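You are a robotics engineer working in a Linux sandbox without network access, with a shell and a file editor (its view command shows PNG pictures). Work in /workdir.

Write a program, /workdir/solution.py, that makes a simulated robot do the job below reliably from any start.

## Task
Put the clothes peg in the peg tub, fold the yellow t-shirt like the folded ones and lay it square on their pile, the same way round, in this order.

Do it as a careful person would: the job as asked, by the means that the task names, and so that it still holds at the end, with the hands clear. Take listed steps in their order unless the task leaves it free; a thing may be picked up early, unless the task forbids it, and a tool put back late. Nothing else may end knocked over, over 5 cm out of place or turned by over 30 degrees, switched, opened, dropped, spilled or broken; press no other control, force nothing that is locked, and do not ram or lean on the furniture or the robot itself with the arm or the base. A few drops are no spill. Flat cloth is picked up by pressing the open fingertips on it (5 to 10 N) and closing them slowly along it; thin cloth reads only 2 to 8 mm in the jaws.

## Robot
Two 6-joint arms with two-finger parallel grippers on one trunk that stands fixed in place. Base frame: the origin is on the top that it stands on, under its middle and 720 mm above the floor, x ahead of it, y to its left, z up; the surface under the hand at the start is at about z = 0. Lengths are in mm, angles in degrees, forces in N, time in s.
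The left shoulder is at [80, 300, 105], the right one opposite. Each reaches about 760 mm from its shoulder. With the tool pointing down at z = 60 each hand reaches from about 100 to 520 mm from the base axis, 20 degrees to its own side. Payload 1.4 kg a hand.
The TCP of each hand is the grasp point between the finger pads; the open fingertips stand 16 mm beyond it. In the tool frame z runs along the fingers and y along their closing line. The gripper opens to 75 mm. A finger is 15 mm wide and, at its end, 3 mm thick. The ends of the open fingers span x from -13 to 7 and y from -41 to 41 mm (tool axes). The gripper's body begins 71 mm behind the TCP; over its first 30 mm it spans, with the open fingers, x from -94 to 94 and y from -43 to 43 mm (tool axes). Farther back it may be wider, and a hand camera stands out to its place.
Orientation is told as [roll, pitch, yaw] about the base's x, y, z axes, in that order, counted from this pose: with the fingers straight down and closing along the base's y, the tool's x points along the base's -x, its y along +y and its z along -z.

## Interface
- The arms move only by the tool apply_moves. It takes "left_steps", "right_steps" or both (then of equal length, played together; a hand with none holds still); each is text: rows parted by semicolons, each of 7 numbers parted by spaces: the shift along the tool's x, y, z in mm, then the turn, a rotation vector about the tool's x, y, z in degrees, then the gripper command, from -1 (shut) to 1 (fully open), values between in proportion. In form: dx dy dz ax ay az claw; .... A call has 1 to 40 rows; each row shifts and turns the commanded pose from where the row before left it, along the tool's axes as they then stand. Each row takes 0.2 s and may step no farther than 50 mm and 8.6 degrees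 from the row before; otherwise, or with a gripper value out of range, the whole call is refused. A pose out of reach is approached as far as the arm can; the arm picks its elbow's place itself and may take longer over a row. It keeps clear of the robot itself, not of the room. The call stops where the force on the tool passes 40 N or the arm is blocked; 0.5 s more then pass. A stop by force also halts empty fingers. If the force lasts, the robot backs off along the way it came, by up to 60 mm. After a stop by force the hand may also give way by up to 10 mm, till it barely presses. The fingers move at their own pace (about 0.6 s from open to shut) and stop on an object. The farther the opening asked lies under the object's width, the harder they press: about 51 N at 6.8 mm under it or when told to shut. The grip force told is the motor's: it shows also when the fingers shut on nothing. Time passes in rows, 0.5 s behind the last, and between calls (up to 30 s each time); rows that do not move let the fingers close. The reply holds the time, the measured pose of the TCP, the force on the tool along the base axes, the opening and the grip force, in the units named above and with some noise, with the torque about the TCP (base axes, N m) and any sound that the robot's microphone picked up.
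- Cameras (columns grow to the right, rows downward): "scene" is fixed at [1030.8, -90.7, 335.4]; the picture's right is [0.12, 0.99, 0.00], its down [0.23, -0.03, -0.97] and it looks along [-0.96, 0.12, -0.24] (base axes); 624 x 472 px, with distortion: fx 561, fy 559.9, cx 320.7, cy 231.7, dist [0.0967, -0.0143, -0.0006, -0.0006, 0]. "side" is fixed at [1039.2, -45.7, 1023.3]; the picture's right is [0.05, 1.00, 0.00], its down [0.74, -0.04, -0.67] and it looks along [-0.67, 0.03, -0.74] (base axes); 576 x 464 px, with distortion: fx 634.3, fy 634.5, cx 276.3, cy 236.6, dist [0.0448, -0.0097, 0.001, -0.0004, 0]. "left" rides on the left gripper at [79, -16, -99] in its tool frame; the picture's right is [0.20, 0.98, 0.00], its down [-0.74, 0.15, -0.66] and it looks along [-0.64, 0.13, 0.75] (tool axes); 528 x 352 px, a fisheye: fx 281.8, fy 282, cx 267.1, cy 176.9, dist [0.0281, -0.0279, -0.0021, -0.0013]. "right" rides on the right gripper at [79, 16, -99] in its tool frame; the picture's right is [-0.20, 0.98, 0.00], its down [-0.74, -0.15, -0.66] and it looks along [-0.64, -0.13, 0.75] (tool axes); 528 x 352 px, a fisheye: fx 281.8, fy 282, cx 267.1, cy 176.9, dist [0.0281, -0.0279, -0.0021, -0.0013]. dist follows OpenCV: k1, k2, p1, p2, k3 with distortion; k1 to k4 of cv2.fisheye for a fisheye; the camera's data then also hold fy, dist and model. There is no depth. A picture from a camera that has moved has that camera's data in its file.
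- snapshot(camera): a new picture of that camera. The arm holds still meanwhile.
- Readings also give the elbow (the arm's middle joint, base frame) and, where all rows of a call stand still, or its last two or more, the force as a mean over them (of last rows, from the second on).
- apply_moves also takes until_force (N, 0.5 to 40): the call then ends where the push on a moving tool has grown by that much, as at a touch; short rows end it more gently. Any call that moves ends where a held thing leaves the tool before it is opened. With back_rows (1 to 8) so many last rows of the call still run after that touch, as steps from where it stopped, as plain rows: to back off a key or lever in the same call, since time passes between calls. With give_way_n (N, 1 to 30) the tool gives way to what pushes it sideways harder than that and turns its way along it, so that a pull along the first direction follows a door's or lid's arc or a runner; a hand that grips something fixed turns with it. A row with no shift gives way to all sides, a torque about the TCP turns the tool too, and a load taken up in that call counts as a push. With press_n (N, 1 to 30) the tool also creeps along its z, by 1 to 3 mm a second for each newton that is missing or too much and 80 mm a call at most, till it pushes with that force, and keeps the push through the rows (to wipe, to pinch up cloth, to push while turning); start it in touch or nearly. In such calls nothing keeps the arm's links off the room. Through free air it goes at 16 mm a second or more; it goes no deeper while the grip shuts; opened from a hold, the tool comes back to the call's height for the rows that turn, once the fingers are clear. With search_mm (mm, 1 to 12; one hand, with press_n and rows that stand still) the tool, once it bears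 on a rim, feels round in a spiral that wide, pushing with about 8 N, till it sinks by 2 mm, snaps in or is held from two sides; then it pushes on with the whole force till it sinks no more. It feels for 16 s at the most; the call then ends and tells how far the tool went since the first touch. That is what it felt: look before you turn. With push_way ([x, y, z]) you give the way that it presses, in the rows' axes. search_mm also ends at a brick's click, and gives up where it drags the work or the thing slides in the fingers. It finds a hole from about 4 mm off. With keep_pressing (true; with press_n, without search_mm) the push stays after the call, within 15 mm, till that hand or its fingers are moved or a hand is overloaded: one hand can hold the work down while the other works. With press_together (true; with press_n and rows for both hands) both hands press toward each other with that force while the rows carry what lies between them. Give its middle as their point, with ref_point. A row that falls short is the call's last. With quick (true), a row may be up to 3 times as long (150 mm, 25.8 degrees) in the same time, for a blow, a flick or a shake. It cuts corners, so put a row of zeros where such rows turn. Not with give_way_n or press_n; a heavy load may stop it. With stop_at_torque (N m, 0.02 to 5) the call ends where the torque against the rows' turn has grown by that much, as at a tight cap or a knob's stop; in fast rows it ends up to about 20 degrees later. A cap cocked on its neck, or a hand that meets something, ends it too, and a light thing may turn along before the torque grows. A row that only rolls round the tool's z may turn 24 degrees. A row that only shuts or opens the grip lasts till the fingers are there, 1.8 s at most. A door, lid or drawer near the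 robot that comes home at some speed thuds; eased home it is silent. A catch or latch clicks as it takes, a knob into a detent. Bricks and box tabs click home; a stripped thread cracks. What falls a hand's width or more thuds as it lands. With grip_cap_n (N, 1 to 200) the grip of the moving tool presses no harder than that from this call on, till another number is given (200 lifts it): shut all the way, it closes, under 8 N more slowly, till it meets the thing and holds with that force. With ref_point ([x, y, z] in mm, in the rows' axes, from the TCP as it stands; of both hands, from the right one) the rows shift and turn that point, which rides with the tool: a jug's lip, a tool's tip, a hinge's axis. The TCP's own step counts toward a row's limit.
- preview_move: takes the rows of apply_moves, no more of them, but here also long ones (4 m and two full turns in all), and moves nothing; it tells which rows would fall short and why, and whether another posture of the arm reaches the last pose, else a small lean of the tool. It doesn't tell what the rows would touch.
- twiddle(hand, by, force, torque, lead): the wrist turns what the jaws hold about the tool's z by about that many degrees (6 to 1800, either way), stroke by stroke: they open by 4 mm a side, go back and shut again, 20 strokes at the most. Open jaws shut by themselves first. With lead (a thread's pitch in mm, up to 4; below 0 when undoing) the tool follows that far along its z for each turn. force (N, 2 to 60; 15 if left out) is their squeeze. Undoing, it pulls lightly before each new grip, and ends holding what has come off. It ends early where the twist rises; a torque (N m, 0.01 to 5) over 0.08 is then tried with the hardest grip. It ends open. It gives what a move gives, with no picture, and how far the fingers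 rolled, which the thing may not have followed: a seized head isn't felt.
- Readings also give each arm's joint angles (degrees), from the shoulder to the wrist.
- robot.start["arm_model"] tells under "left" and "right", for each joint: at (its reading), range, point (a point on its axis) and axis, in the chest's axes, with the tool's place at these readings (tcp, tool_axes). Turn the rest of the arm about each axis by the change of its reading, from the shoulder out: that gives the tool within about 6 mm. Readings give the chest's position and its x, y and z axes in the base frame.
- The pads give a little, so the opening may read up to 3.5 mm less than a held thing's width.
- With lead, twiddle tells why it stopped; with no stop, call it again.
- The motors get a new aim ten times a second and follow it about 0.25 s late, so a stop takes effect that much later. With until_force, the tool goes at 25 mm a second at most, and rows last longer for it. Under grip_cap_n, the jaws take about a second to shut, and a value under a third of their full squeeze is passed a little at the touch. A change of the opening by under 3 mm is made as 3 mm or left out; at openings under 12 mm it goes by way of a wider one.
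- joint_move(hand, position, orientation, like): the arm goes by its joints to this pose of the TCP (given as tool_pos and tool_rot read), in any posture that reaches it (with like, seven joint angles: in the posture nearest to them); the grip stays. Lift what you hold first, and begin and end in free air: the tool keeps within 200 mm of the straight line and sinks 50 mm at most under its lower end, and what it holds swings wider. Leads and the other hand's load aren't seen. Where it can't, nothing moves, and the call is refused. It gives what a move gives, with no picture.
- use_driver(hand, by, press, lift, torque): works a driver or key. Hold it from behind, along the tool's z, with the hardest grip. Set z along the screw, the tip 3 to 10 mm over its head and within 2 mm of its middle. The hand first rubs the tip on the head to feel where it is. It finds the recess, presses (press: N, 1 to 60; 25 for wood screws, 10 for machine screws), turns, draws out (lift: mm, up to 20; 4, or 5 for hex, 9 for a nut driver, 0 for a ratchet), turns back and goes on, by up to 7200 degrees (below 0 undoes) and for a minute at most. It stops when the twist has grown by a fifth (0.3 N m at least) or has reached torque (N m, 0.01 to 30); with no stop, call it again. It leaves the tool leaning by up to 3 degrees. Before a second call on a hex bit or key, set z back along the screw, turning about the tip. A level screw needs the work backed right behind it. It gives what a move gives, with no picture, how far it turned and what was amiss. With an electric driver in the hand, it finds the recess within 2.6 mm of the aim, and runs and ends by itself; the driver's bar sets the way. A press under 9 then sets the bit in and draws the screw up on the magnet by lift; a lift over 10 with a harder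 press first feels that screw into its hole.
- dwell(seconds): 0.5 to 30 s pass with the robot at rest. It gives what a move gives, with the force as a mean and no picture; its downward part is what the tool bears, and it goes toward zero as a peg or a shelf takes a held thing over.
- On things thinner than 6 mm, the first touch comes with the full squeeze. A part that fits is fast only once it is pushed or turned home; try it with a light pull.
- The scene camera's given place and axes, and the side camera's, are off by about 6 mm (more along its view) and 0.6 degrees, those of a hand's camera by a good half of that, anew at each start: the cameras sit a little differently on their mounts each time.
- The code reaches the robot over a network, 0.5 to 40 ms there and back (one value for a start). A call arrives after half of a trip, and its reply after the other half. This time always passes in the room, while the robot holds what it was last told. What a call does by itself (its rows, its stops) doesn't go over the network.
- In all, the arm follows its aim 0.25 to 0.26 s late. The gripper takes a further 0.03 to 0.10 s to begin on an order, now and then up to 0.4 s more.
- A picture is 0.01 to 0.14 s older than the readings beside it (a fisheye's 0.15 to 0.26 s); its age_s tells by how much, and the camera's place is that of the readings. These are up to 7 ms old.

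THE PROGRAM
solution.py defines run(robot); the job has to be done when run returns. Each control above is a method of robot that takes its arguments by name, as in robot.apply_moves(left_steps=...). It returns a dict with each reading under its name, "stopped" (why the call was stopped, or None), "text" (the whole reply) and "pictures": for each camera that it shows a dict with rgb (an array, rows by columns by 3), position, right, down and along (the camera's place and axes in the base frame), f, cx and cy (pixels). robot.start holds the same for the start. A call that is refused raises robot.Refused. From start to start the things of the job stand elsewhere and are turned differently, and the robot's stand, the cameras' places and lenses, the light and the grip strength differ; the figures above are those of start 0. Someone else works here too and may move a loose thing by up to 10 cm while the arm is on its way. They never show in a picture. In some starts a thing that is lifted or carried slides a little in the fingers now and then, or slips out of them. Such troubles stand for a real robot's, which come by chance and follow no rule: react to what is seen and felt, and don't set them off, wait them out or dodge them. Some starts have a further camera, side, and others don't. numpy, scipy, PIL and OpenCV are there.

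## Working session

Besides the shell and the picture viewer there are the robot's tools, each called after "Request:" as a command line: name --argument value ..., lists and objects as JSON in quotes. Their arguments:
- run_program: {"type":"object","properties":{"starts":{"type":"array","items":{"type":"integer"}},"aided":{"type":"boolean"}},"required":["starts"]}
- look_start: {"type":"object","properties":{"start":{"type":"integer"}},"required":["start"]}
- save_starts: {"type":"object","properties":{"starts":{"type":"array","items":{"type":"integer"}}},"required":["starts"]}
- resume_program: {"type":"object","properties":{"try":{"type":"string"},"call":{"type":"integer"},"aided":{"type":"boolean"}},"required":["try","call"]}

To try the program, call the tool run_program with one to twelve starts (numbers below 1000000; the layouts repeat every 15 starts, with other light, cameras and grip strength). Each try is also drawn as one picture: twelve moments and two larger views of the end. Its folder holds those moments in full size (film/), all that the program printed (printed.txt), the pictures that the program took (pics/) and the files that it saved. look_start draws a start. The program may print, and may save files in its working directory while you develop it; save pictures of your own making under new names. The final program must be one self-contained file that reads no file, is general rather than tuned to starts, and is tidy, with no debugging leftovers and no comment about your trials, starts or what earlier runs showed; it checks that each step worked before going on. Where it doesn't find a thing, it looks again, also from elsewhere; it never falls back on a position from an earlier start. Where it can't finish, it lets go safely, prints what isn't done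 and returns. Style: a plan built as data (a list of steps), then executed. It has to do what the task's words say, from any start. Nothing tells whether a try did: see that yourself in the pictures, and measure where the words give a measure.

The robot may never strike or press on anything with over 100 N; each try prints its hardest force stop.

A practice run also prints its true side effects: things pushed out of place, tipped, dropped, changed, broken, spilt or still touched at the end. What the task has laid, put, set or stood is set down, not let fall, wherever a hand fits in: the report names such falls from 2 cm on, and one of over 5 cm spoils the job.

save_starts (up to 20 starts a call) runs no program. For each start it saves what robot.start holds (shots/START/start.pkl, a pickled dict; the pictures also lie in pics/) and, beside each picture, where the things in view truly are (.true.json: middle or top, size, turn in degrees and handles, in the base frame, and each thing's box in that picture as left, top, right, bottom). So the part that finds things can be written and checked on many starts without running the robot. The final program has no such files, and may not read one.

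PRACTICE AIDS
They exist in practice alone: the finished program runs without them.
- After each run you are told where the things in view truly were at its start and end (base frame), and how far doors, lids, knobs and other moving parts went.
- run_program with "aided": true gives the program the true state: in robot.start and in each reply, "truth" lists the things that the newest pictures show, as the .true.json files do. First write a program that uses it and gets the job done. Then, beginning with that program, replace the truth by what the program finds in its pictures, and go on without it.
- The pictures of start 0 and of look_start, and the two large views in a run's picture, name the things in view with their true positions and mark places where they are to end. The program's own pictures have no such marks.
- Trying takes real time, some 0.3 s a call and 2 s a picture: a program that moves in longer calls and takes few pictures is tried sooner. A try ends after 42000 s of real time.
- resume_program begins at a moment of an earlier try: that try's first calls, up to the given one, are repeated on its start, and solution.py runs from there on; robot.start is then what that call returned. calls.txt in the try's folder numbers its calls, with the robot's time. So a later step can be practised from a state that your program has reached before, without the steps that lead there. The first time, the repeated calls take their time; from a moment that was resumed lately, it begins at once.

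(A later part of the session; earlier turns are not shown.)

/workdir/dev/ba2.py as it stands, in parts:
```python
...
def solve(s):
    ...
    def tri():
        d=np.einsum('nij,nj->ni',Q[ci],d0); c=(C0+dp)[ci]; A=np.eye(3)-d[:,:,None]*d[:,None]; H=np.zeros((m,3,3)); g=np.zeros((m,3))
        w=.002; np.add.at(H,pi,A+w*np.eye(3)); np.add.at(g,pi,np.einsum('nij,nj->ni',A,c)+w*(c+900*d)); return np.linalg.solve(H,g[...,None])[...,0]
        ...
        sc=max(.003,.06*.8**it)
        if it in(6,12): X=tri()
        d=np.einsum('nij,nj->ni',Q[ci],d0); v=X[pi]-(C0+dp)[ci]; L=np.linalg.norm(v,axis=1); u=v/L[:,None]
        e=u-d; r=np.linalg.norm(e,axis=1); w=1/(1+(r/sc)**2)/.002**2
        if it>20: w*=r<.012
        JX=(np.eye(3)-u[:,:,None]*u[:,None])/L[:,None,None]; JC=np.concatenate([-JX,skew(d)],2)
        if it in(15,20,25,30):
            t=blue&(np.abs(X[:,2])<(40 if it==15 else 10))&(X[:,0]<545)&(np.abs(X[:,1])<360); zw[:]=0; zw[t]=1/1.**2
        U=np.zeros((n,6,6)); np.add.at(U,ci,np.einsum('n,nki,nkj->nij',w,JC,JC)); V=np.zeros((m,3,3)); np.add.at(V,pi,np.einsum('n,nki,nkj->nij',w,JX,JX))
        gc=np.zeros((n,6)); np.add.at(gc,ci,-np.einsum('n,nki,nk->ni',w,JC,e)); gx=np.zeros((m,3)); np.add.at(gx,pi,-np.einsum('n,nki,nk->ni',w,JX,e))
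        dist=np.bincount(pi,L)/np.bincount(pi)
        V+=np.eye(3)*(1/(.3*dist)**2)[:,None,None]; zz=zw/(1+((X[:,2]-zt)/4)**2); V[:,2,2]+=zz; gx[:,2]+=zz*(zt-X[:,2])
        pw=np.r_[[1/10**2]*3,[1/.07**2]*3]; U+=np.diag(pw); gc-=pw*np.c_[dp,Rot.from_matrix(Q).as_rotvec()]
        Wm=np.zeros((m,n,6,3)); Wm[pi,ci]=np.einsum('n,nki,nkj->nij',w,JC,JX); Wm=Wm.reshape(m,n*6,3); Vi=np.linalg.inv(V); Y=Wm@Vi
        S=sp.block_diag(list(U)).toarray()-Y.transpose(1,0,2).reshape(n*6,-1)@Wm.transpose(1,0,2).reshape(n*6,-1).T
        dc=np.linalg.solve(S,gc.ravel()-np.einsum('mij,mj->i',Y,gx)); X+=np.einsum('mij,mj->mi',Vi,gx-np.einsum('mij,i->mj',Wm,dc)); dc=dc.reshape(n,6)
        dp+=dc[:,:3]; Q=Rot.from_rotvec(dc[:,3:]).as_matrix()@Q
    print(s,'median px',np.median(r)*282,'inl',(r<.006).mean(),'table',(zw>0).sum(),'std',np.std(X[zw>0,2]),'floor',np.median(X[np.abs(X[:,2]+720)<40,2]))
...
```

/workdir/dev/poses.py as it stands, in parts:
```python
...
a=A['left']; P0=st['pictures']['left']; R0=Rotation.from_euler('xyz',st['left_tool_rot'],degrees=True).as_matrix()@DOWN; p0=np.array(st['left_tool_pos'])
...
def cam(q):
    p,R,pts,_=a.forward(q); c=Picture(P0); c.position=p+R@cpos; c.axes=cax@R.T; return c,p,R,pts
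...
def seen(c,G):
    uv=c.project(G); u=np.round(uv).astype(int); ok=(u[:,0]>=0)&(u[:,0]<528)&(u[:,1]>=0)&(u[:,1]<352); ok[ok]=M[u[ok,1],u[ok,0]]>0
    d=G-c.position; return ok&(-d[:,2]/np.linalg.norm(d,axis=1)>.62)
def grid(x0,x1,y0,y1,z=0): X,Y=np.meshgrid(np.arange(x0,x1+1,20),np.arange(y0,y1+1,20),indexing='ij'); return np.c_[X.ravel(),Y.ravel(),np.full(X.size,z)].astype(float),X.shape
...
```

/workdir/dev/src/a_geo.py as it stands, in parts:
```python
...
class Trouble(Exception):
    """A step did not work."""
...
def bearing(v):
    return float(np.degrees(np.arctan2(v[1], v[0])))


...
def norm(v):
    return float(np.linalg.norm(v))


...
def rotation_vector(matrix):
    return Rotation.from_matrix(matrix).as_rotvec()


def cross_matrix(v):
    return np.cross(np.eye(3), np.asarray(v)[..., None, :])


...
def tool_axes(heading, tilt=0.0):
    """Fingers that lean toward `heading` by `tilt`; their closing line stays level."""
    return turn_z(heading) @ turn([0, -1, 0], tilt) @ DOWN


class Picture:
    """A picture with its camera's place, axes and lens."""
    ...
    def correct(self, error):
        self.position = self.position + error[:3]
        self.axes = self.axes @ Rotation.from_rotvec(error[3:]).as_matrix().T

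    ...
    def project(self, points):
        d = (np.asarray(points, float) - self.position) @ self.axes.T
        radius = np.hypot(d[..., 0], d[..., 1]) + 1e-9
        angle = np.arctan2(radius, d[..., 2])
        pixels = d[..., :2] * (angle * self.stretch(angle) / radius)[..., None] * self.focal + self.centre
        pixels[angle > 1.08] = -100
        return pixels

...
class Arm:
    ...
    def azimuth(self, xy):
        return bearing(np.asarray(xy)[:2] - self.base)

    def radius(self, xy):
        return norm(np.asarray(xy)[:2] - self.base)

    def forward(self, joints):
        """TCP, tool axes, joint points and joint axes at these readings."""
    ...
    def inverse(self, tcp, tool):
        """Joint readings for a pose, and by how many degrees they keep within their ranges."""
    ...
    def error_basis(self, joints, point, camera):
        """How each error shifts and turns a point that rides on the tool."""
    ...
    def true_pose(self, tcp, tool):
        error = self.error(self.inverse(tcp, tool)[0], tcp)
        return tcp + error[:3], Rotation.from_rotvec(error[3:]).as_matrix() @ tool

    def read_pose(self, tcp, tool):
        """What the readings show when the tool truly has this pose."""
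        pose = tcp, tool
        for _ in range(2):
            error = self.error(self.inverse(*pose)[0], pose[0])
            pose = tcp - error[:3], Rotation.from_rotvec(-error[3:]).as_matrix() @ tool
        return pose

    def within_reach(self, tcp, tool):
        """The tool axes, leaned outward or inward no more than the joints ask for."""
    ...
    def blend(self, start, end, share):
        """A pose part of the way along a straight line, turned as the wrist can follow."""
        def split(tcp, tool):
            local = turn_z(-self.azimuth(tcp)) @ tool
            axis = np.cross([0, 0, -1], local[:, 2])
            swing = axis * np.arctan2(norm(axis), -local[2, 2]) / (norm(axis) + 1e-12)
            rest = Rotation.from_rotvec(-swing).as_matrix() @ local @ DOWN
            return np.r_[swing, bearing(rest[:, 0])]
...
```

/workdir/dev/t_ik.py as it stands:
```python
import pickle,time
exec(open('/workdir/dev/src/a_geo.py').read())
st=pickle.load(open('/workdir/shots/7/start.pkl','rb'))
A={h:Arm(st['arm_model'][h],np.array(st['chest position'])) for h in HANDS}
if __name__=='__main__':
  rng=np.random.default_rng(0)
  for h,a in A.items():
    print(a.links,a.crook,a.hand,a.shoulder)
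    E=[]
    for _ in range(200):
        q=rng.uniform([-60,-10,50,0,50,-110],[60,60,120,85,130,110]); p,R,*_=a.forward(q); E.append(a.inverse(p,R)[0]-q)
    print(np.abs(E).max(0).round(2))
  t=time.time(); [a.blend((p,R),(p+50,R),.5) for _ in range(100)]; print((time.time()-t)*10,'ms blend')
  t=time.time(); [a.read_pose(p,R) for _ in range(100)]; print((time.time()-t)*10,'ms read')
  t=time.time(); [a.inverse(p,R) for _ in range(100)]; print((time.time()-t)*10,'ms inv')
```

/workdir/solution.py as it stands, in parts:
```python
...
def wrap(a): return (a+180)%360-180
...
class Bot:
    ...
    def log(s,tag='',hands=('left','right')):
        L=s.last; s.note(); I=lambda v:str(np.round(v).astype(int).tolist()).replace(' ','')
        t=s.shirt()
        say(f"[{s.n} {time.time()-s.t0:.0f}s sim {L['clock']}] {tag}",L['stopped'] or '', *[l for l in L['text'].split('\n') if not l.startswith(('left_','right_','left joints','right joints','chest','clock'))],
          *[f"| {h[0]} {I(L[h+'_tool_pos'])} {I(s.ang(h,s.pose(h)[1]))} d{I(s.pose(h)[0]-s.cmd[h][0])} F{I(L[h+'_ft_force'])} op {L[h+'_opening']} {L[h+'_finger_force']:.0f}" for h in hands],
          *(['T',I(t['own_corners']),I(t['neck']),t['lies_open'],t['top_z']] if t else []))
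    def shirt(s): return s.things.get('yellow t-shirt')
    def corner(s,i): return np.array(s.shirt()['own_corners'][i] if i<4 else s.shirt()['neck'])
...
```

```bash
cd /workdir; cat > dev/poses2.py <<'EOF'
import sys; sys.path.insert(0,'/workdir/dev')
from poses import *
rng=np.random.default_rng(1)
G,sh=grid(80,540,-340,340); GP,_=grid(60,460,380,780,62)
lo=np.array([-85,-40,20,20,25,-113]);hi=np.array([75,50,130,84,155,113])
def pile(q):
    c,p,R,pts=cam(q)
    if p[2]<300 or p[0]<80 or pts[2,0]<-70 or max(p[1],pts[3:,1].max(),c.position[1])>600: return -1
    return seen(c,GP).mean()-.0003*abs(c.position[1]-560)
for s,q in sorted(((pile(q),tuple(q)) for q in rng.uniform(lo,hi,(5000,6))),reverse=True)[:4]:
    q=np.array(q)
    for it in range(500):
        q2=np.clip(q+rng.normal(0,6*(1-it/550),6),lo,hi); s2=pile(q2)
        if s2>=s: s,q=s2,q2
    c,p,R,pts=cam(q); print('pile',round(s,2),np.round(q),c.position,p)
b=A['right']; n=len(a.SPREAD)
def rowsfor(q,arm,camera):
    p,R,*_=arm.forward(q); pt=p+R@(cpos*[1,-arm.sign,1]) if camera else p; B=arm.error_basis(q,pt,camera)
    Gg=np.array([[1,0,0,0,0,0],[0,1,0,0,0,0],[-pt[1],pt[0],0,0,0,1],[*pt,0,0,0]]).T
    return np.hstack([B,B*0,Gg] if arm is a else [B*0,B,Gg])
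w=np.r_[[1/.8]*3,[1/.0025]*3][:,None]
def info(q): return sum((rowsfor(q,x,True)*w).T@(rowsfor(q,x,True)*w) for x in(a,b))
H0=np.diag(1/np.r_[a.SPREAD,a.SPREAD,50,50,.1,.05]**2)
Tq=[a.inverse(np.array([x,y,16.]),a.within_reach(np.array([x,y,16.]),tool_axes(a.azimuth((x,y))+d)))[0] for x,y in[(180,220),(450,220),(300,-100),(450,0),(250,550)] for d in(-70,0,70)]
T=np.array([rowsfor(q,a,False)*np.r_[1,1,1.5,100,100,0][:,None] for q in Tq]).reshape(-1,2*n+4)
cost=lambda H:np.sqrt(np.trace(T@np.linalg.solve(H,T.T))/len(Tq))
C=[]
while len(C)<1500:
    q=rng.uniform(lo,hi); c,p,R,pts=cam(q)
    ys=np.r_[p[1],pts[3:,1],c.position[1]]
    if p[2]<200 or c.position[2]<250 or p[0]<170 or pts[2,0]<-50 or ys.min()<115 or ys.max()>480 or a.radius(p)<170 or a.radius(c.position)<130: continue
    if seen(c,G).mean()<.4: continue
    C.append((q,info(q)))
fixed=[np.array([-15,-12,93,74,31,78.])]
for k in(3,4,5):
    S=list(rng.choice(len(C),k))
    for rep in range(3):
        for i in range(k):
            H=H0+sum(info(q) for q in fixed)+sum(C[j][1] for m,j in enumerate(S) if m!=i); S[i]=min(range(len(C)),key=lambda j:cost(H+C[j][1]))
    print(k,cost(H0+sum(info(q) for q in fixed)+sum(C[j][1] for j in S)))
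    for j in S: c,p,R,_=cam(C[j][0]); print('   ',np.round(C[j][0]),c.position,p,seen(c,G).mean().round(2))
EOF
time python3 dev/poses2.py
```

```text
pile 0.86 [ -31.  -35.   95.   83.  124. -106.] [ 78.5 472.8 457.8] [145.1 499.1 351. ]
pile 0.86 [ 18. -21.  98.  84. 146. -96.] [241.1 372.  454. ] [297.8 393.2 340.5]
pile 0.85 [-84. -27. 104.  66.  54.  92.] [214.4 460.3 421.7] [215.2 521.4 308.4]
pile 0.88 [-77.  -0.  59.  84.  67.  95.] [254.  534.3 495. ] [234.6 596.  383.8]
3 2.6207143354551143
    [  64.  -29.  125.   70.  149. -109.] [241.1 201.6 371.6] [290.  204.8 252.7] 0.4
    [-2. 30. 65. 81. 47. 96.] [496.8 178.8 335.8] [481.9 166.2 208.6] 0.48
    [  -1.   13.   39.   36.   32. -103.] [509.2 313.7 578.7] [494.4 185.9 576.8] 0.41
4 2.2413624181792215
    [  23.   28.   30.   80.   94. -107.] [499.  254.4 436. ] [531.4 161.7 352.9] 0.42
    [ 58. -39.  84.  59. 124. 112.] [111.5 116.3 542.9] [224.4 146.3 488.9] 0.52
    [  5.  -2. 112.  79.  37. 109.] [358.5 152.1 309.6] [297.6 120.1 200.9] 0.47
    [-50. -30.  63.  43.  26. -98.] [181.9 434.  621.3] [257.7 330.1 619.9] 0.4
5 1.8247760763099543
    [-2. 30. 65. 81. 47. 96.] [496.8 178.8 335.8] [481.9 166.2 208.6] 0.48
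    [ 17.  10.  79.  83.  99. -88.] [390.7 334.5 309. ] [406.7 264.2 202.4] 0.42
    [ 61. -21.  35.  82. 116.  99.] [ 48.9 160.6 619.3] [172.3 168.9 583.9] 0.51
    [  -1.   13.   39.   36.   32. -103.] [509.2 313.7 578.7] [494.4 185.9 576.8] 0.41
    [-74. -37. 114.  72.  26.  95.] [198.1 372.9 448.2] [263.  392.4 338.9] 0.42
real	0m49.309s
user	0m48.397s
sys	0m0.157s
```

```bash
cd /workdir; cat > dev/src/b_hands.py <<'EOF'


@dataclass
class Way:
    """A waypoint: where the fingertips truly are to be, or else joint readings."""
    tip: object = None
    heading: float = None  # None: away from the arm's base
    tilt: float = 0.0
    opening: float = None
    joints: object = None
    rows: int = 1


class Hands:
    """Moves both hands through waypoints and takes pictures with their cameras."""

    def __init__(self, robot):
        self.robot = robot
        self.reading = dict(robot.start)
        chest = np.array(robot.start["chest position"])
        self.arms = {h: Arm(robot.start["arm_model"][h], chest) for h in HANDS}
        self.command = {h: self.read(h) for h in HANDS}
        self.settled = {h: 1 for h in HANDS}
        self.lag = {h: np.zeros(6) for h in HANDS}
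        self.aperture = {h: OPEN for h in HANDS}

    def read(self, hand):
        angles = Rotation.from_euler("xyz", self.reading[hand + "_tool_rot"], degrees=True)
        return np.array(self.reading[hand + "_tool_pos"], float), angles.as_matrix() @ DOWN

    def joints(self, hand):
        return np.array(self.reading[hand + "_joint angles"])[self.arms[hand].used]

    def pose(self, hand):
        return self.arms[hand].true_pose(*self.read(hand))

    def tip(self, hand):
        tcp, tool = self.pose(hand)
        return tcp + tool @ TIP

    def heading(self, hand):
        """The heading of the closing line, counted from the arm's azimuth so as not to wrap."""
        tcp, tool = self.pose(hand)
        azimuth = self.arms[hand].azimuth(tcp)
        return azimuth + wrap(bearing(tool[:, 1]) - 90 - azimuth)

    def opening(self, hand):
        return self.reading[hand + "_opening"]

    def target(self, hand, way):
        """The pose, as the readings would show it, that a waypoint asks for."""
        arm = self.arms[hand]
        if way.joints is not None:
            return arm.forward(way.joints)[:2]
        tip = np.array(way.tip, float)
        tool = asked = tool_axes(arm.azimuth(tip) if way.heading is None else way.heading, way.tilt)
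        for _ in range(2):
            tool = arm.within_reach(tip - tool @ TIP, asked)
        tcp, tool = arm.read_pose(tip - tool @ TIP, tool)
        return tcp, arm.within_reach(tcp, tool)

    def reaches(self, hand, way):
        """Whether the hand can take a waypoint just as it is given."""
        tool = tool_axes(way.heading, way.tilt)
        arm = self.arms[hand]
        return arm.inverse(*arm.read_pose(np.array(way.tip) - tool @ TIP, tool))[1] > 2.5

    def stretch(self, hand, start, end, way, count):
        """The rows that lead from one pose to the next."""
        arm = self.arms[hand]
        first, last = arm.inverse(*start)[0], arm.inverse(*end)[0]
        poses = [arm.blend(start, end, share) if way.joints is None else arm.forward(first + (last - first) * share)
                 for share in np.arange(1, count) / count]
        poses = [start, *poses, end]
        return np.array([np.r_[a[1].T @ (b[0] - a[0]), np.degrees(rotation_vector(a[1].T @ b[1]))]
                         for a, b in zip(poses, poses[1:])])

    def move(self, ways, speed=230.0, rest=0, fine=False, touching=False, **options):
        """Plays the waypoints of one or both hands together; tells whether they got through.

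        With `fine` the hands also make up for the lag that their last free move left."""
        limits = (148.0, 25.5) if options.get("quick") else (49.5, 8.5)
        rows = {h: [] for h in ways}
        for together in zip(*ways.values()):
            ends, count = {}, max(way.rows for way in together)
            for hand, way in zip(ways, together):
                ends[hand] = self.command[hand]
                if way.tip is not None or way.joints is not None:
                    tcp, tool = self.target(hand, way)
                    lag = self.lag[hand] * fine
                    tcp, tool = tcp + lag[:3], Rotation.from_rotvec(lag[3:]).as_matrix() @ tool
                    ends[hand] = tcp, self.arms[hand].within_reach(tcp, tool)
                count = max(count, int(np.ceil(norm(ends[hand][0] - self.command[hand][0]) / (speed * 0.2))))
            for _ in range(12):
                steps = {h: self.stretch(h, self.command[h], ends[h], way, count) for h, way in zip(ways, together)}
                excess = max(np.linalg.norm(s.reshape(-1, 2, 3), axis=2).max(0).__truediv__(limits).max()
                             for s in steps.values())
                if excess <= 1:
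                    break
                count = max(count + 1, int(count * min(excess, 3)))
            for hand, way in zip(ways, together):
                before = self.aperture[hand]
                self.aperture[hand] = before if way.opening is None else way.opening
                openings = np.linspace(before, self.aperture[hand], count + 1)[1:]
                rows[hand] += np.c_[steps[hand], openings if way.rows > 1 else [openings[-1]] * count].tolist()
                self.command[hand] = ends[hand]
        for hand in ways:
            rows[hand] += [[0.0] * 6 + [self.aperture[hand]]] * rest
        through = self.play(rows, options)
        for hand in ways:
            self.take_stock(hand, through, fine or touching, touching)
        return through

    def play(self, rows, options):
        for first in range(0, max(map(len, rows.values())), 40):
            steps = {hand + "_steps": "; ".join(
                " ".join(f"{v:.3f}" for v in [*row[:6], -1 if row[6] < 11 else 2 * row[6] / OPEN - 1])
                for row in listed[first:first + 40]) for hand, listed in rows.items()}
            self.reading = self.robot.apply_moves(**steps, **options)
            if self.reading["stopped"] or any("out of reach" in key for key in self.reading):
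                return False
        return True

    def take_stock(self, hand, through, biased, touching):
        """Keeps track of the commanded pose, which the robot doesn't tell, and of the hand's lag behind it."""
        tcp, tool = self.read(hand)
        if not through:
            self.command[hand], self.settled[hand], self.lag[hand] = (tcp, tool), 1, np.zeros(6)
            return
        command_tcp, command_tool = self.command[hand]
        lag = np.r_[command_tcp - tcp, rotation_vector(command_tool @ tool.T)]
        if not biased:
            self.settled[hand] += 1
            drift = lag / self.settled[hand]
            self.command[hand] = command_tcp - drift[:3], Rotation.from_rotvec(-drift[3:]).as_matrix() @ command_tool
            lag = lag - drift
        if not touching:
            self.lag[hand] = lag

    def picture(self, hand):
        """A picture of a hand's camera, with the camera where it truly is."""
        picture = Picture(self.robot.snapshot(camera=hand)["pictures"][hand])
        picture.joints, picture.hand = self.joints(hand), hand
        picture.correct(self.arms[hand].error(picture.joints, picture.position, camera=True))
        picture.free = clear_of_fingers(picture, *self.pose(hand), self.opening(hand))
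        return picture


def clear_of_fingers(picture, tcp, tool, opening):
    """The pixels that the camera's own gripper doesn't hide."""
    finger = np.array([[8, 0, 16], [-13, 0, 16], [8, 4, 16], [-13, 4, 16], [9, 22, -66], [-30, -4, -58], [-30, 22, -66]])
    parts = [(finger + [0, opening / 2, 0]) * [1, side, 1] for side in (1, -1)]
    hidden = np.zeros(picture.rgb.shape[:2], np.uint8)
    for part in parts:
        pixels = picture.project(tcp + part @ tool.T)
        cv2.fillConvexPoly(hidden, cv2.convexHull(np.int32(pixels[pixels[:, 0] > -50])), 1)
    height, width = hidden.shape
    hidden[int(0.83 * height):, int(0.15 * width):int(0.85 * width)] = 1
    return cv2.dilate(hidden, cv2.getStructuringElement(cv2.MORPH_ELLIPSE, (17, 17))) == 0
EOF
sed -i 's/excess = max(np.linalg.norm(s.reshape(-1, 2, 3), axis=2).max(0).__truediv__(limits).max()/excess = max((np.linalg.norm(s.reshape(-1, 2, 3), axis=2) \/ limits).max() for s in steps.values())/; /^                             for s in steps.values())$/d' dev/src/b_hands.py
cat > dev/src/c_calib.py <<'EOF'


# ---------------------------------------------------------------- self-calibration

def features(picture):
    grey = cv2.createCLAHE(3, (6, 6)).apply(cv2.cvtColor(picture.rgb, cv2.COLOR_RGB2GRAY))
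    free = cv2.erode(np.uint8(picture.free), np.ones((21, 21)))
    points, looks = cv2.SIFT_create(1800, contrastThreshold=0.015, enable_precise_upscale=True).detectAndCompute(grey, free)
    pixels = np.array([point.pt for point in points])
    return pixels, np.sqrt(looks / looks.sum(1, keepdims=True)), picture.rays(pixels)


def matches(first, second, baseline):
    """Index pairs of the features that two pictures share."""
    likeness = first[1] @ second[1].T
    planes = np.cross(baseline, first[2])
    planes /= np.linalg.norm(planes, axis=1, keepdims=True)
    likeness[np.abs(np.float32(planes) @ np.float32(second[2]).T) > 0.18] = 0
    i, j, back = np.arange(len(likeness)), likeness.argmax(1), likeness.argmax(0)
    best = likeness[i, j]
    likeness[i, j] = 0
    good = (back[j] == i) & (best > 0.85) & (1 - best < 0.64 * (1 - likeness.max(1)))
    i, j = i[good], j[good]
    if len(i) < 12:
        return []
    ahead = Rotation.align_vectors([[0, 0, 1]], [first[2][i].mean(0) + second[2][j].mean(0)])[0]
    a, b = ahead.apply(first[2][i]), ahead.apply(second[2][j])
    good = (a[:, 2] > 0.3) & (b[:, 2] > 0.3)
    if good.sum() < 12:
        return []
    a, b = a[good, :2] / a[good, 2:], b[good, :2] / b[good, 2:]
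    fits = cv2.findEssentialMat(a, b, np.eye(3), cv2.RANSAC, 0.999, 0.005, 300)[1]
    if fits is None or fits.sum() < 12 or fits.mean() < 0.4:
        return []
    return list(zip(i[good][fits[:, 0] > 0], j[good][fits[:, 0] > 0]))


def sightings(pictures):
    """For each sighting of a spot seen more than once: its picture, spot, ray and whether it looks like the table."""
    found = [features(picture) for picture in pictures]
    parent = {}

    def root(key):
        while parent.setdefault(key, key) != key:
            key = parent[key]
        return key

    for a in range(len(pictures)):
        for b in range(a):
            for i, j in matches(found[a], found[b], pictures[b].position - pictures[a].position):
                parent[root((a, i))] = root((b, j))
    spots = {}
    for key in list(parent):
        spots.setdefault(root(key), []).append(key)
    spots = [spot for spot in spots.values() if len({view for view, _ in spot}) == len(spot)]
    if len(spots) < 100:
        raise Trouble("the hand cameras see too little to check the arms")
    tops = [table_coloured(picture.rgb) for picture in pictures]
    rows = [(view, index, found[view][2][i], tops[view][tuple(np.int32(found[view][0][i][::-1]))])
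            for index, spot in enumerate(spots) for view, i in spot]
    return [np.array(column) for column in zip(*rows)]


def calibrate(arms, pictures):
    """Bundle adjustment: finds the arms' errors from the pictures and puts the pictures' poses right."""
    view, spot, rays, blue = sightings(pictures)
    views, spots, size = len(pictures), spot.max() + 1, len(Arm.SPREAD)
    basis = np.zeros((views, 6, 2, size))
    for index, picture in enumerate(pictures):
        basis[index, :, HANDS.index(picture.hand)] = arms[picture.hand].error_basis(picture.joints, picture.position, True)
    basis = basis.reshape(6 * views, -1)
    gain = basis * np.tile(Arm.SPREAD, 2) ** 2
    prior = np.linalg.inv(gain @ basis.T + np.diag(np.tile([0.6] * 3 + [0.002] * 3, views) ** 2))
    origins = np.array([picture.position for picture in pictures])
    errors = np.zeros((views, 6))
    blue = np.bincount(spot, blue) > 0.7 * np.bincount(spot)
    on_table = np.zeros(spots, bool)

    def summed(index, count, values):
        total = np.zeros((count, *values.shape[1:]))
        np.add.at(total, index, values)
        return total

    for step in range(40):
        seen = Rotation.from_rotvec(errors[view, 3:]).apply(rays)
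        eyes = (origins + errors[:, :3])[view]
        if step in (0, 6, 12):
            across = np.eye(3) - seen[:, :, None] * seen[:, None]
            pull = np.einsum("nij,nj->ni", across, eyes) + 0.002 * (eyes + 900 * seen)
            points = np.linalg.solve(summed(spot, spots, across + 0.002 * np.eye(3)), summed(spot, spots, pull)[..., None])[..., 0]
        if step in (15, 20, 25, 30):
            on_table = blue & (np.abs(points[:, 2]) < (30 if step == 15 else 8)) & (np.abs(points[:, 1]) < 350)
        depth = np.linalg.norm(points[spot] - eyes, axis=1)
        toward = (points[spot] - eyes) / depth[:, None]
        miss = toward - seen
        off = np.linalg.norm(miss, axis=1)
        weight = (off < 0.012 if step > 20 else 1) / (1 + (off / max(0.003, 0.06 * 0.8 ** step)) ** 2) / 0.002 ** 2
        by_point = (np.eye(3) - toward[:, :, None] * toward[:, None]) / depth[:, None, None]
        slopes = np.concatenate([-by_point, cross_matrix(seen), by_point], 2)
        normal = np.einsum("n,nki,nkj->nij", weight, slopes, slopes)
        push = -np.einsum("n,nki,nk->ni", weight, slopes, miss)
        point_normal, point_push = summed(spot, spots, normal[:, 6:, 6:]), summed(spot, spots, push[:, 6:])
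        point_normal += np.eye(3) / (0.3 * np.bincount(spot, depth) / np.bincount(spot))[:, None, None] ** 2
        level = on_table / (1 + (points[:, 2] / 4) ** 2)
        point_normal[:, 2, 2] += level
        point_push[:, 2] -= level * points[:, 2]
        coupling = np.zeros((views, 6, spots, 3))
        coupling[view, :, spot] = normal[:, :6, 6:]
        coupling = coupling.reshape(6 * views, spots, 3)
        loose = np.linalg.inv(point_normal)
        passed = (coupling.transpose(1, 0, 2) @ loose).transpose(1, 0, 2).reshape(6 * views, -1)
        system = prior - passed @ coupling.reshape(6 * views, -1).T
        for index, block in enumerate(summed(view, views, normal[:, :6, :6])):
            system[6 * index:6 * index + 6, 6 * index:6 * index + 6] += block
        change = np.linalg.solve(system, summed(view, views, push[:, :6]).ravel() - prior @ errors.ravel()
                                 - passed @ point_push.ravel())
        points += np.einsum("nij,nj->ni", loose, point_push - np.einsum("inj,i->nj", coupling, change))
        errors += change.reshape(views, 6)
    if np.mean(off < 0.006) < 0.5:
        raise Trouble("the hand cameras' pictures don't fit together")
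    for hand, found in zip(HANDS, (gain.T @ prior @ errors.ravel()).reshape(2, size)):
        arms[hand].errors = arms[hand].errors + found
    for picture, error in zip(pictures, errors):
        picture.correct(error)
    return np.mean(off < 0.006), on_table.sum(), np.bincount(view, off < 0.006)
EOF
cat > dev/src/d_vision.py <<'EOF'


# ---------------------------------------------------------------- seeing the table

CELL = 2.0
CORNER = np.array([-80.0, -760.0])
GRID = np.stack(np.meshgrid(np.arange(380), np.arange(800), indexing="ij"), -1) * CELL + CORNER


def to_cells(xy):
    return (np.asarray(xy) - CORNER) / CELL


def sample(grid_values, xy):
    cells = np.moveaxis(to_cells(xy), -1, 0)
    return ndimage.map_coordinates(np.float32(grid_values), cells.reshape(2, -1), order=1, mode="nearest").reshape(cells.shape[1:])


def channels(rgb):
    return np.moveaxis(cv2.GaussianBlur(np.float32(rgb), (0, 0), 0.7), -1, 0)


def yellowness(rgb):
    red, green, blue = channels(rgb)
    return (np.minimum(red, green) - blue) / (np.maximum(red, green) + blue + 20)


def redness(rgb):
    red, green, blue = channels(rgb)
    return (red - np.maximum(green, blue)) / (red + np.maximum(green, blue) + 20)


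def greenness(rgb):
    red, green, blue = channels(rgb)
    return (green - np.maximum(red, blue)) / (green + np.maximum(red, blue) + 20)


def blueness(rgb):
    red, _, blue = channels(rgb)
    return (blue - red) / (blue + red + 20)


def table_coloured(rgb):
    return blueness(rgb) > 0.14


def from_above(picture, values, z=0.0, steepest=0.5):
    """A picture's values laid on a level, and where that level is in view."""
    points = np.dstack([GRID, np.full(GRID.shape[:2], z)])
    pixels = np.float32(picture.project(points))
    seen = cv2.remap(np.float32(picture.free), pixels, None, cv2.INTER_LINEAR) > 0.99
    seen &= (picture.position[2] - z) > steepest * np.linalg.norm(points - picture.position, axis=-1)
    return cv2.remap(values, pixels, None, cv2.INTER_LINEAR), seen


def yellow_from_above(pictures, z=3.0):
    """Where yellow cloth lies: some picture shows it and none shows the bare table. Also where nothing is known."""
    yellow, bare = np.zeros((2, *GRID.shape[:2]), bool)
    for picture in pictures:
        colour, seen = from_above(picture, np.dstack([yellowness(picture.rgb), blueness(picture.rgb)]), z)
        yellow |= seen & (colour[..., 0] > 0.13)
        bare |= seen & (colour[..., 0] <= 0.13) & (ndimage.maximum_filter(colour[..., 1], 7) > 0.14)
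    return yellow & ~bare, ~yellow & ~bare
EOF
cat > dev/dbg.py <<'EOF'


import time, pickle
LOG=open('log.txt','w'); T0=time.time(); THINGS={}; NCALL=[0]; REC=[]
def say(*a): print(*a,file=LOG,flush=True)
def I(v): return str(np.round(np.array(v,float)).astype(int).tolist()).replace(' ','')
def note(r):
    for t in r.get('truth') or []:
        n=t['name']
        if n.startswith('folded'): n+=str(int(t['centre'][2]//21))
        THINGS[n]=t
def corner(i): t=THINGS['yellow t-shirt']; return np.array(t['own_corners'][i] if i<4 else t['neck'])
class Spy:
    def __init__(s,robot,start=None): s.r=robot; s.start=start or robot.start; s.Refused=robot.Refused; note(robot.start)
    def __getattr__(s,n):
        def f(**k):
            r=getattr(s.r,n)(**k); NCALL[0]+=1; note(r); return r
        return f
_move=Hands.move
def move(self,ways,*a,**k):
    import sys
    t=self.reading['clock']; ok=_move(self,ways,*a,**k); L=self.reading; s=THINGS.get('yellow t-shirt'); f=sys._getframe(1)
    def one(h):
        p,R=self.pose(h); y=R[:,1]; w=[w for w in ways[h] if w.tip is not None]
        return f"|{h[0]} {I(self.tip(h))}"+(f"e{I(self.tip(h)-w[-1].tip)}" if w else '')+f" h{self.heading(h):.0f} t{np.degrees(np.arccos(-R[2,2])):.0f} lv{np.degrees(np.arcsin(y[2])):.1f} F{I(L[h+'_ft_force'])} op{L[h+'_opening']}/{L[h+'_finger_force']:.0f}"
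    say(f"[{NCALL[0]} {time.time()-T0:.0f}s {L['clock']:.0f}+{L['clock']-t:.1f}] {f.f_code.co_name}",L['stopped'] or '',*[x[:150] for x in L['text'].split('\n') if not x.startswith(('left_','right_','left joints','right joints','chest','clock'))],*[one(h) for h in ways],*(['T',I(s['own_corners']),I(s['neck'])] if s else []))
    return ok
Hands.move=move
_pic=Hands.picture
def picture(self,hand):
    p=_pic(self,hand); p.call=NCALL[0]; p.truth=dict(THINGS); REC.append(p); return p
Hands.picture=picture
def dump(hands,extra=None):
    pickle.dump(dict(pics=[p.__dict__ for p in REC],errors={h:hands.arms[h].errors for h in HANDS},extra=extra),open('rec.pkl','wb'))
def top_png(name,pics,marks=(),z=3.):
    acc=np.zeros((*GRID.shape[:2],3)); n=np.zeros(GRID.shape[:2])
    for p in pics:
        c,s=from_above(p,np.float32(p.rgb),z); s=s&(n==0); acc+=c*s[...,None]; n+=s
    im=np.uint8(acc/np.maximum(n,1)[...,None])[...,::-1].copy()
    y,_=yellow_from_above(pics,z); cv2.drawContours(im,cv2.findContours(np.uint8(y),cv2.RETR_LIST,cv2.CHAIN_APPROX_NONE)[0],-1,(255,0,255),1)
    for x in range(0,601,100):
        for yy in range(-700,801,100): cv2.circle(im,tuple(np.int32(to_cells((x,yy))[::-1])),1,(255,255,255) if x and yy else (0,0,0),-1)
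    if 'yellow t-shirt' in THINGS:
        for i in range(5): c=tuple(np.int32(to_cells(corner(i)[:2])[::-1])); cv2.circle(im,c,2,(0,0,255),-1); cv2.putText(im,str(i),c,0,.4,(0,0,255))
    for m in marks: cv2.drawMarker(im,tuple(np.int32(to_cells(np.array(m)[:2])[::-1])),(0,0,0),cv2.MARKER_CROSS,9)
    cv2.imwrite(f'top_{NCALL[0]:03d}_{name}.png',im)
def snap(hands,*cams):
    for c in cams:
        try: hands.robot.snapshot(camera=c)
        except Exception as e: pass
EOF
cat > dev/e10.py <<'EOF'
LOOK=[-15,-12,93,74,31,78]
PARK=[-45,-20,70,70,90,0]
CALIB=[[17,10,79,83,99,-88],[64,-29,125,70,149,-109],[23,28,30,80,94,-107],[-1,13,39,36,32,-103],[58,-39,84,59,124,112],[-2,30,65,81,47,96],[-77,0,59,84,67,95],LOOK]
def survey(hands):
    hands.move({h:[Way(hands.tip(h)+[0,0,130],hands.heading(h))] for h in HANDS})
    pics=[]
    for q in CALIB:
        hands.move({h:[Way(joints=q)] for h in HANDS},rest=2,quick=True,speed=500)
        pics+=[hands.picture(h) for h in HANDS]
    t=time.time(); say(calibrate(hands.arms,pics),time.time()-t)
    for h in HANDS: say(h,np.round(hands.arms[h].errors*np.where(Arm.SPREAD<.1,57.3,1),2).tolist())
    return pics
def run(robot):
    hands=Hands(Spy(robot))
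    try:
        pics=survey(hands); top_png('start',pics[::-1][:4])
        for h,xy,hd,tl in [('left',(130,60),-60,0),('left',(470,400),0,0),('right',(470,-50),10,10),('right',(130,-60),0,0)]:
            for z in(150,30): hands.move({h:[Way((*xy,z),hd,tl,36)]})
            for z in range(9,-18,-3): hands.move({h:[Way((*xy,z),hd,tl)]},fine=True,touching=True,rest=1)
            hands.move({h:[Way((*xy,150),hd,tl,75),Way(joints=LOOK)]},quick=True,speed=500)
    finally: dump(hands)
EOF
cat dev/src/*.py dev/dbg.py dev/e10.py > solution.py; python3 - <<'EOF'
import sys; sys.path.insert(0,'/workdir/dev')
from poses import *
C=[[0,10,60,84,90,0],[17,10,79,83,99,-88],[64,-29,125,70,149,-109],[23,28,30,80,94,-107],[-1,13,39,36,32,-103],[58,-39,84,59,124,112],[-2,30,65,81,47,96],[-77,0,59,84,67,95],[-15,-12,93,74,31,78]]
for q0,q1 in zip(C,C[1:]):
    Y=[]
    for f in np.linspace(0,1,20):
        c,p,R,pts=cam(np.array(q0)*(1-f)+f*np.array(q1)); Y.append(np.vstack([p,c.position,pts[2:]]))
    Y=np.array(Y); print(Y.min((0,1)),Y.max((0,1)))
EOF
python3 -c "
import os; os.chdir('/tmp'); exec(open('/workdir/solution.py').read()); print(cross_matrix([1,2,3])@[1,0,0],np.cross([1,2,3],[1,0,0]),cross_matrix(np.ones((5,3))).shape)"
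```

```text
[123. 195. 200.] [411.3 351.2 505.2]
[ 12.5 113.1 200. ] [405.9 397.1 429.3]
[ 12.6  84.6 253.2] [530.2 397.1 518.8]
[139.4 144.2 338.1] [550.2 317.3 602.4]
[-18.3  93.1 310.2] [508.7 423.9 608.7]
[-17.5  37.4 207.1] [505.6 423.9 546.3]
[ 64.5 169.3 207.1] [505.6 596.4 546.6]
[ 26.3 203.4 345.8] [369.6 596.4 546.6]
[ 0.  3. -2.] [ 0  3 -2] (5, 3, 3)
```

```bash
cd /workdir; python3 - <<'EOF'
import sys,itertools; sys.path.insert(0,'/workdir/dev')
from poses import *
C=[[0,10,60,84,90,0],[17,10,79,83,99,-88],[60,-29,120,72,146,-109],[20,28,30,80,94,-107],[-4,13,39,36,34,-103],[52,-36,84,59,124,110],[-4,30,65,81,49,96],[-77,0,59,84,67,95],[-15,-12,93,74,31,78]]
M_=np.zeros((9,9));D=np.zeros((9,9))
for i,j in itertools.product(range(9),repeat=2):
    Y=[]
    for f in np.linspace(0,1,20):
        c,p,R,pts=cam(np.array(C[i])*(1-f)+f*np.array(C[j])); Y.append(np.vstack([p,c.position,pts[2:]]))
    Y=np.array(Y); M_[i,j]=Y[...,1].min() if Y[...,2].min()>190 else -1; D[i,j]=np.abs(np.array(C[i])-C[j]).max()
best=max(((min(min(M_[a,b] for a,b in zip(o,o[1:])),115)-.02*sum(D[a,b] for a,b in zip(o,o[1:])),o) for o in((0,*p,8) for p in itertools.permutations(range(1,8)))))
o=best[1]; print(o,[M_[a,b].round() for a,b in zip(o,o[1:])]); s=str([C[i] for i in o[1:-1]]).replace(' ','')[:-1]+',LOOK]'; print(s)
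import re; t=open('dev/e10.py').read(); open('dev/e10.py','w').write(re.sub(r'CALIB=.*','CALIB='+s,t))
EOF
cat dev/src/*.py dev/dbg.py dev/e10.py > solution.py
```

```text
(0, 4, 3, 1, 2, 5, 7, 6, 8) [np.float64(217.0), np.float64(164.0), np.float64(164.0), np.float64(122.0), np.float64(93.0), np.float64(104.0), np.float64(187.0), np.float64(187.0)]
[[-4,13,39,36,34,-103],[20,28,30,80,94,-107],[17,10,79,83,99,-88],[60,-29,120,72,146,-109],[52,-36,84,59,124,110],[-77,0,59,84,67,95],[-4,30,65,81,49,96],LOOK]
```

Request:
run_program --starts '[12,15,22]' --aided true

```text
start 12: the program ran to its end; ended at 86 s after 73 calls; force stops 0; side effects: none; picture: runs/014_start12/film.png
truly, at the start (base frame, mm): clothes peg middle [420.0, -144.0, 9.0], turned -140.0 degrees; tub top [239.0, -137.0, 4.0], turned 77.0 degrees; yellow t-shirt middle [257.0, 174.0, 26.0], its own corners (two of the hem, then the upper outer ends) [[303.0, 212.0, 6.0], [292.0, 160.0, 2.0], [238.0, 203.0, 1.0], [302.0, 35.0, 7.0]], the middle of its top edge [230.0, 126.0, 2.0], 20% lying open; peg tub middle [239.0, -137.0, 25.0], turned 77.0 degrees; price sign middle [363.0, -535.0, 48.0], turned 90.0 degrees; coin plate middle [415.0, -535.0, 38.0], turned 90.0 degrees; parts block middle [383.0, -535.0, 24.0], turned 90.0 degrees; centre rod middle [310.0, -535.0, 70.0], turned 90.0 degrees; chute plate middle [475.0, -535.0, 35.0], turned 90.0 degrees; dosing wheel middle [213.0, -535.0, 21.0], turned 90.0 degrees; folded yellow t-shirt middle [204.0, 546.0, 31.0], turned 112.0 degrees; folded yellow t-shirt middle [208.0, 552.0, 52.0], turned 111.0 degrees; folded yellow t-shirt middle [207.0, 551.0, 10.0], turned 109.0 degrees; coin box middle [392.0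, -661.0, 51.0], turned 105.0 degrees; domed lid middle [248.0, -665.0, 24.0], turned 90.0 degrees
truly, at the end (base frame, mm): clothes peg middle [420.0, -144.0, 9.0], turned -140.0 degrees; tub top [239.0, -137.0, 4.0], turned 77.0 degrees; yellow t-shirt middle [257.0, 174.0, 26.0], its own corners (two of the hem, then the upper outer ends) [[303.0, 212.0, 6.0], [292.0, 160.0, 2.0], [238.0, 203.0, 1.0], [302.0, 35.0, 7.0]], the middle of its top edge [230.0, 126.0, 2.0], 20% lying open; peg tub middle [239.0, -137.0, 25.0], turned 77.0 degrees; centre rod middle [310.0, -535.0, 70.0], turned 90.0 degrees; price sign middle [363.0, -535.0, 48.0], turned 90.0 degrees
truly, parts that move: window handle turns from 0 (shut) to 90 (open) degrees: 0 at the start, 0 to 0 on the way, 0 at the end

start 15: the program ran to its end; ended at 88 s after 73 calls; force stops 0; side effects: none; picture: runs/014_start15/film.png
truly, at the start (base frame, mm): clothes peg middle [438.0, -93.0, 9.0], turned 17.0 degrees; tub top [285.0, -222.0, 4.0], turned 76.0 degrees; yellow t-shirt middle [300.0, 235.0, 26.0], its own corners (two of the hem, then the upper outer ends) [[351.0, 266.0, 6.0], [332.0, 216.0, 2.0], [285.0, 267.0, 1.0], [324.0, 91.0, 7.0]], the middle of its top edge [266.0, 191.0, 2.0], 21% lying open; peg tub middle [285.0, -222.0, 25.0], turned 76.0 degrees; price sign middle [363.0, -535.0, 48.0], turned 90.0 degrees; coin plate middle [415.0, -535.0, 38.0], turned 90.0 degrees; parts block middle [383.0, -535.0, 24.0], turned 90.0 degrees; centre rod middle [310.0, -535.0, 70.0], turned 90.0 degrees; chute plate middle [475.0, -535.0, 35.0], turned 90.0 degrees; dosing wheel middle [213.0, -535.0, 21.0], turned 90.0 degrees; folded yellow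 t-shirt middle [216.0, 572.0, 31.0], turned 102.0 degrees; folded yellow t-shirt middle [222.0, 584.0, 52.0], turned 101.0 degrees; folded yellow t-shirt middle [220.0, 579.0, 10.0], turned 99.0 degrees; coin box middle [392.0, -661.0, 51.0], turned 105.0 degrees; domed lid middle [248.0, -665.0, 24.0], turned 90.0 degrees
truly, at the end (base frame, mm): clothes peg middle [438.0, -96.0, 9.0], turned 17.0 degrees; tub top [285.0, -222.0, 4.0], turned 76.0 degrees; yellow t-shirt middle [300.0, 235.0, 26.0], its own corners (two of the hem, then the upper outer ends) [[351.0, 266.0, 6.0], [332.0, 216.0, 2.0], [285.0, 267.0, 1.0], [324.0, 91.0, 7.0]], the middle of its top edge [266.0, 191.0, 2.0], 21% lying open; peg tub middle [285.0, -222.0, 25.0], turned 76.0 degrees; centre rod middle [310.0, -535.0, 70.0], turned 90.0 degrees; price sign middle [363.0, -535.0, 48.0], turned 90.0 degrees
truly, parts that move: window handle turns from 0 (shut) to 90 (open) degrees: 0 at the start, 0 to 0 on the way, 0 at the end

start 22: the program ran to its end; ended at 86 s after 73 calls; force stops 0; side effects: none; picture: runs/014_start22/film.png
truly, at the start (base frame, mm): clothes peg middle [348.0, -465.0, 9.0], turned -73.0 degrees; tub top [266.0, -316.0, 4.0], turned 75.0 degrees; yellow t-shirt middle [206.0, -28.0, 26.0], its own corners (two of the hem, then the upper outer ends) [[264.0, -13.0, 6.0], [231.0, -56.0, 2.0], [201.0, 6.0, 1.0], [188.0, -173.0, 7.0]], the middle of its top edge [161.0, -61.0, 2.0], 20% lying open; folded yellow t-shirt middle [285.0, 341.0, 52.0], turned 65.0 degrees; folded yellow t-shirt middle [280.0, 337.0, 31.0], turned 66.0 degrees; folded yellow t-shirt middle [287.0, 339.0, 10.0], turned 64.0 degrees; centre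 rod middle [260.0, -785.0, 70.0], turned 90.0 degrees; dosing wheel middle [163.0, -785.0, 21.0], turned 90.0 degrees; parts block middle [333.0, -785.0, 24.0], turned 90.0 degrees; chute plate middle [425.0, -785.0, 35.0], turned 90.0 degrees; domed lid middle [198.0, -915.0, 24.0], turned 90.0 degrees; peg tub middle [266.0, -316.0, 25.0], turned 75.0 degrees; coin box middle [342.0, -911.0, 51.0], turned 105.0 degrees
truly, at the end (base frame, mm): clothes peg middle [348.0, -465.0, 9.0], turned -73.0 degrees; tub top [266.0, -316.0, 4.0], turned 75.0 degrees; yellow t-shirt middle [205.0, -28.0, 23.0], its own corners (two of the hem, then the upper outer ends) [[264.0, -14.0, 6.0], [231.0, -56.0, 2.0], [201.0, 6.0, 1.0], [189.0, -174.0, 8.0]], the middle of its top edge [157.0, -66.0, 2.0], 21% lying open; folded yellow t-shirt middle [285.0, 341.0, 52.0], turned 65.0 degrees; folded yellow t-shirt middle [280.0, 337.0, 31.0], turned 66.0 degrees; peg tub middle [266.0, -316.0, 25.0], turned 75.0 degrees; folded yellow t-shirt middle [287.0, 339.0, 10.0], turned 64.0 degrees
```

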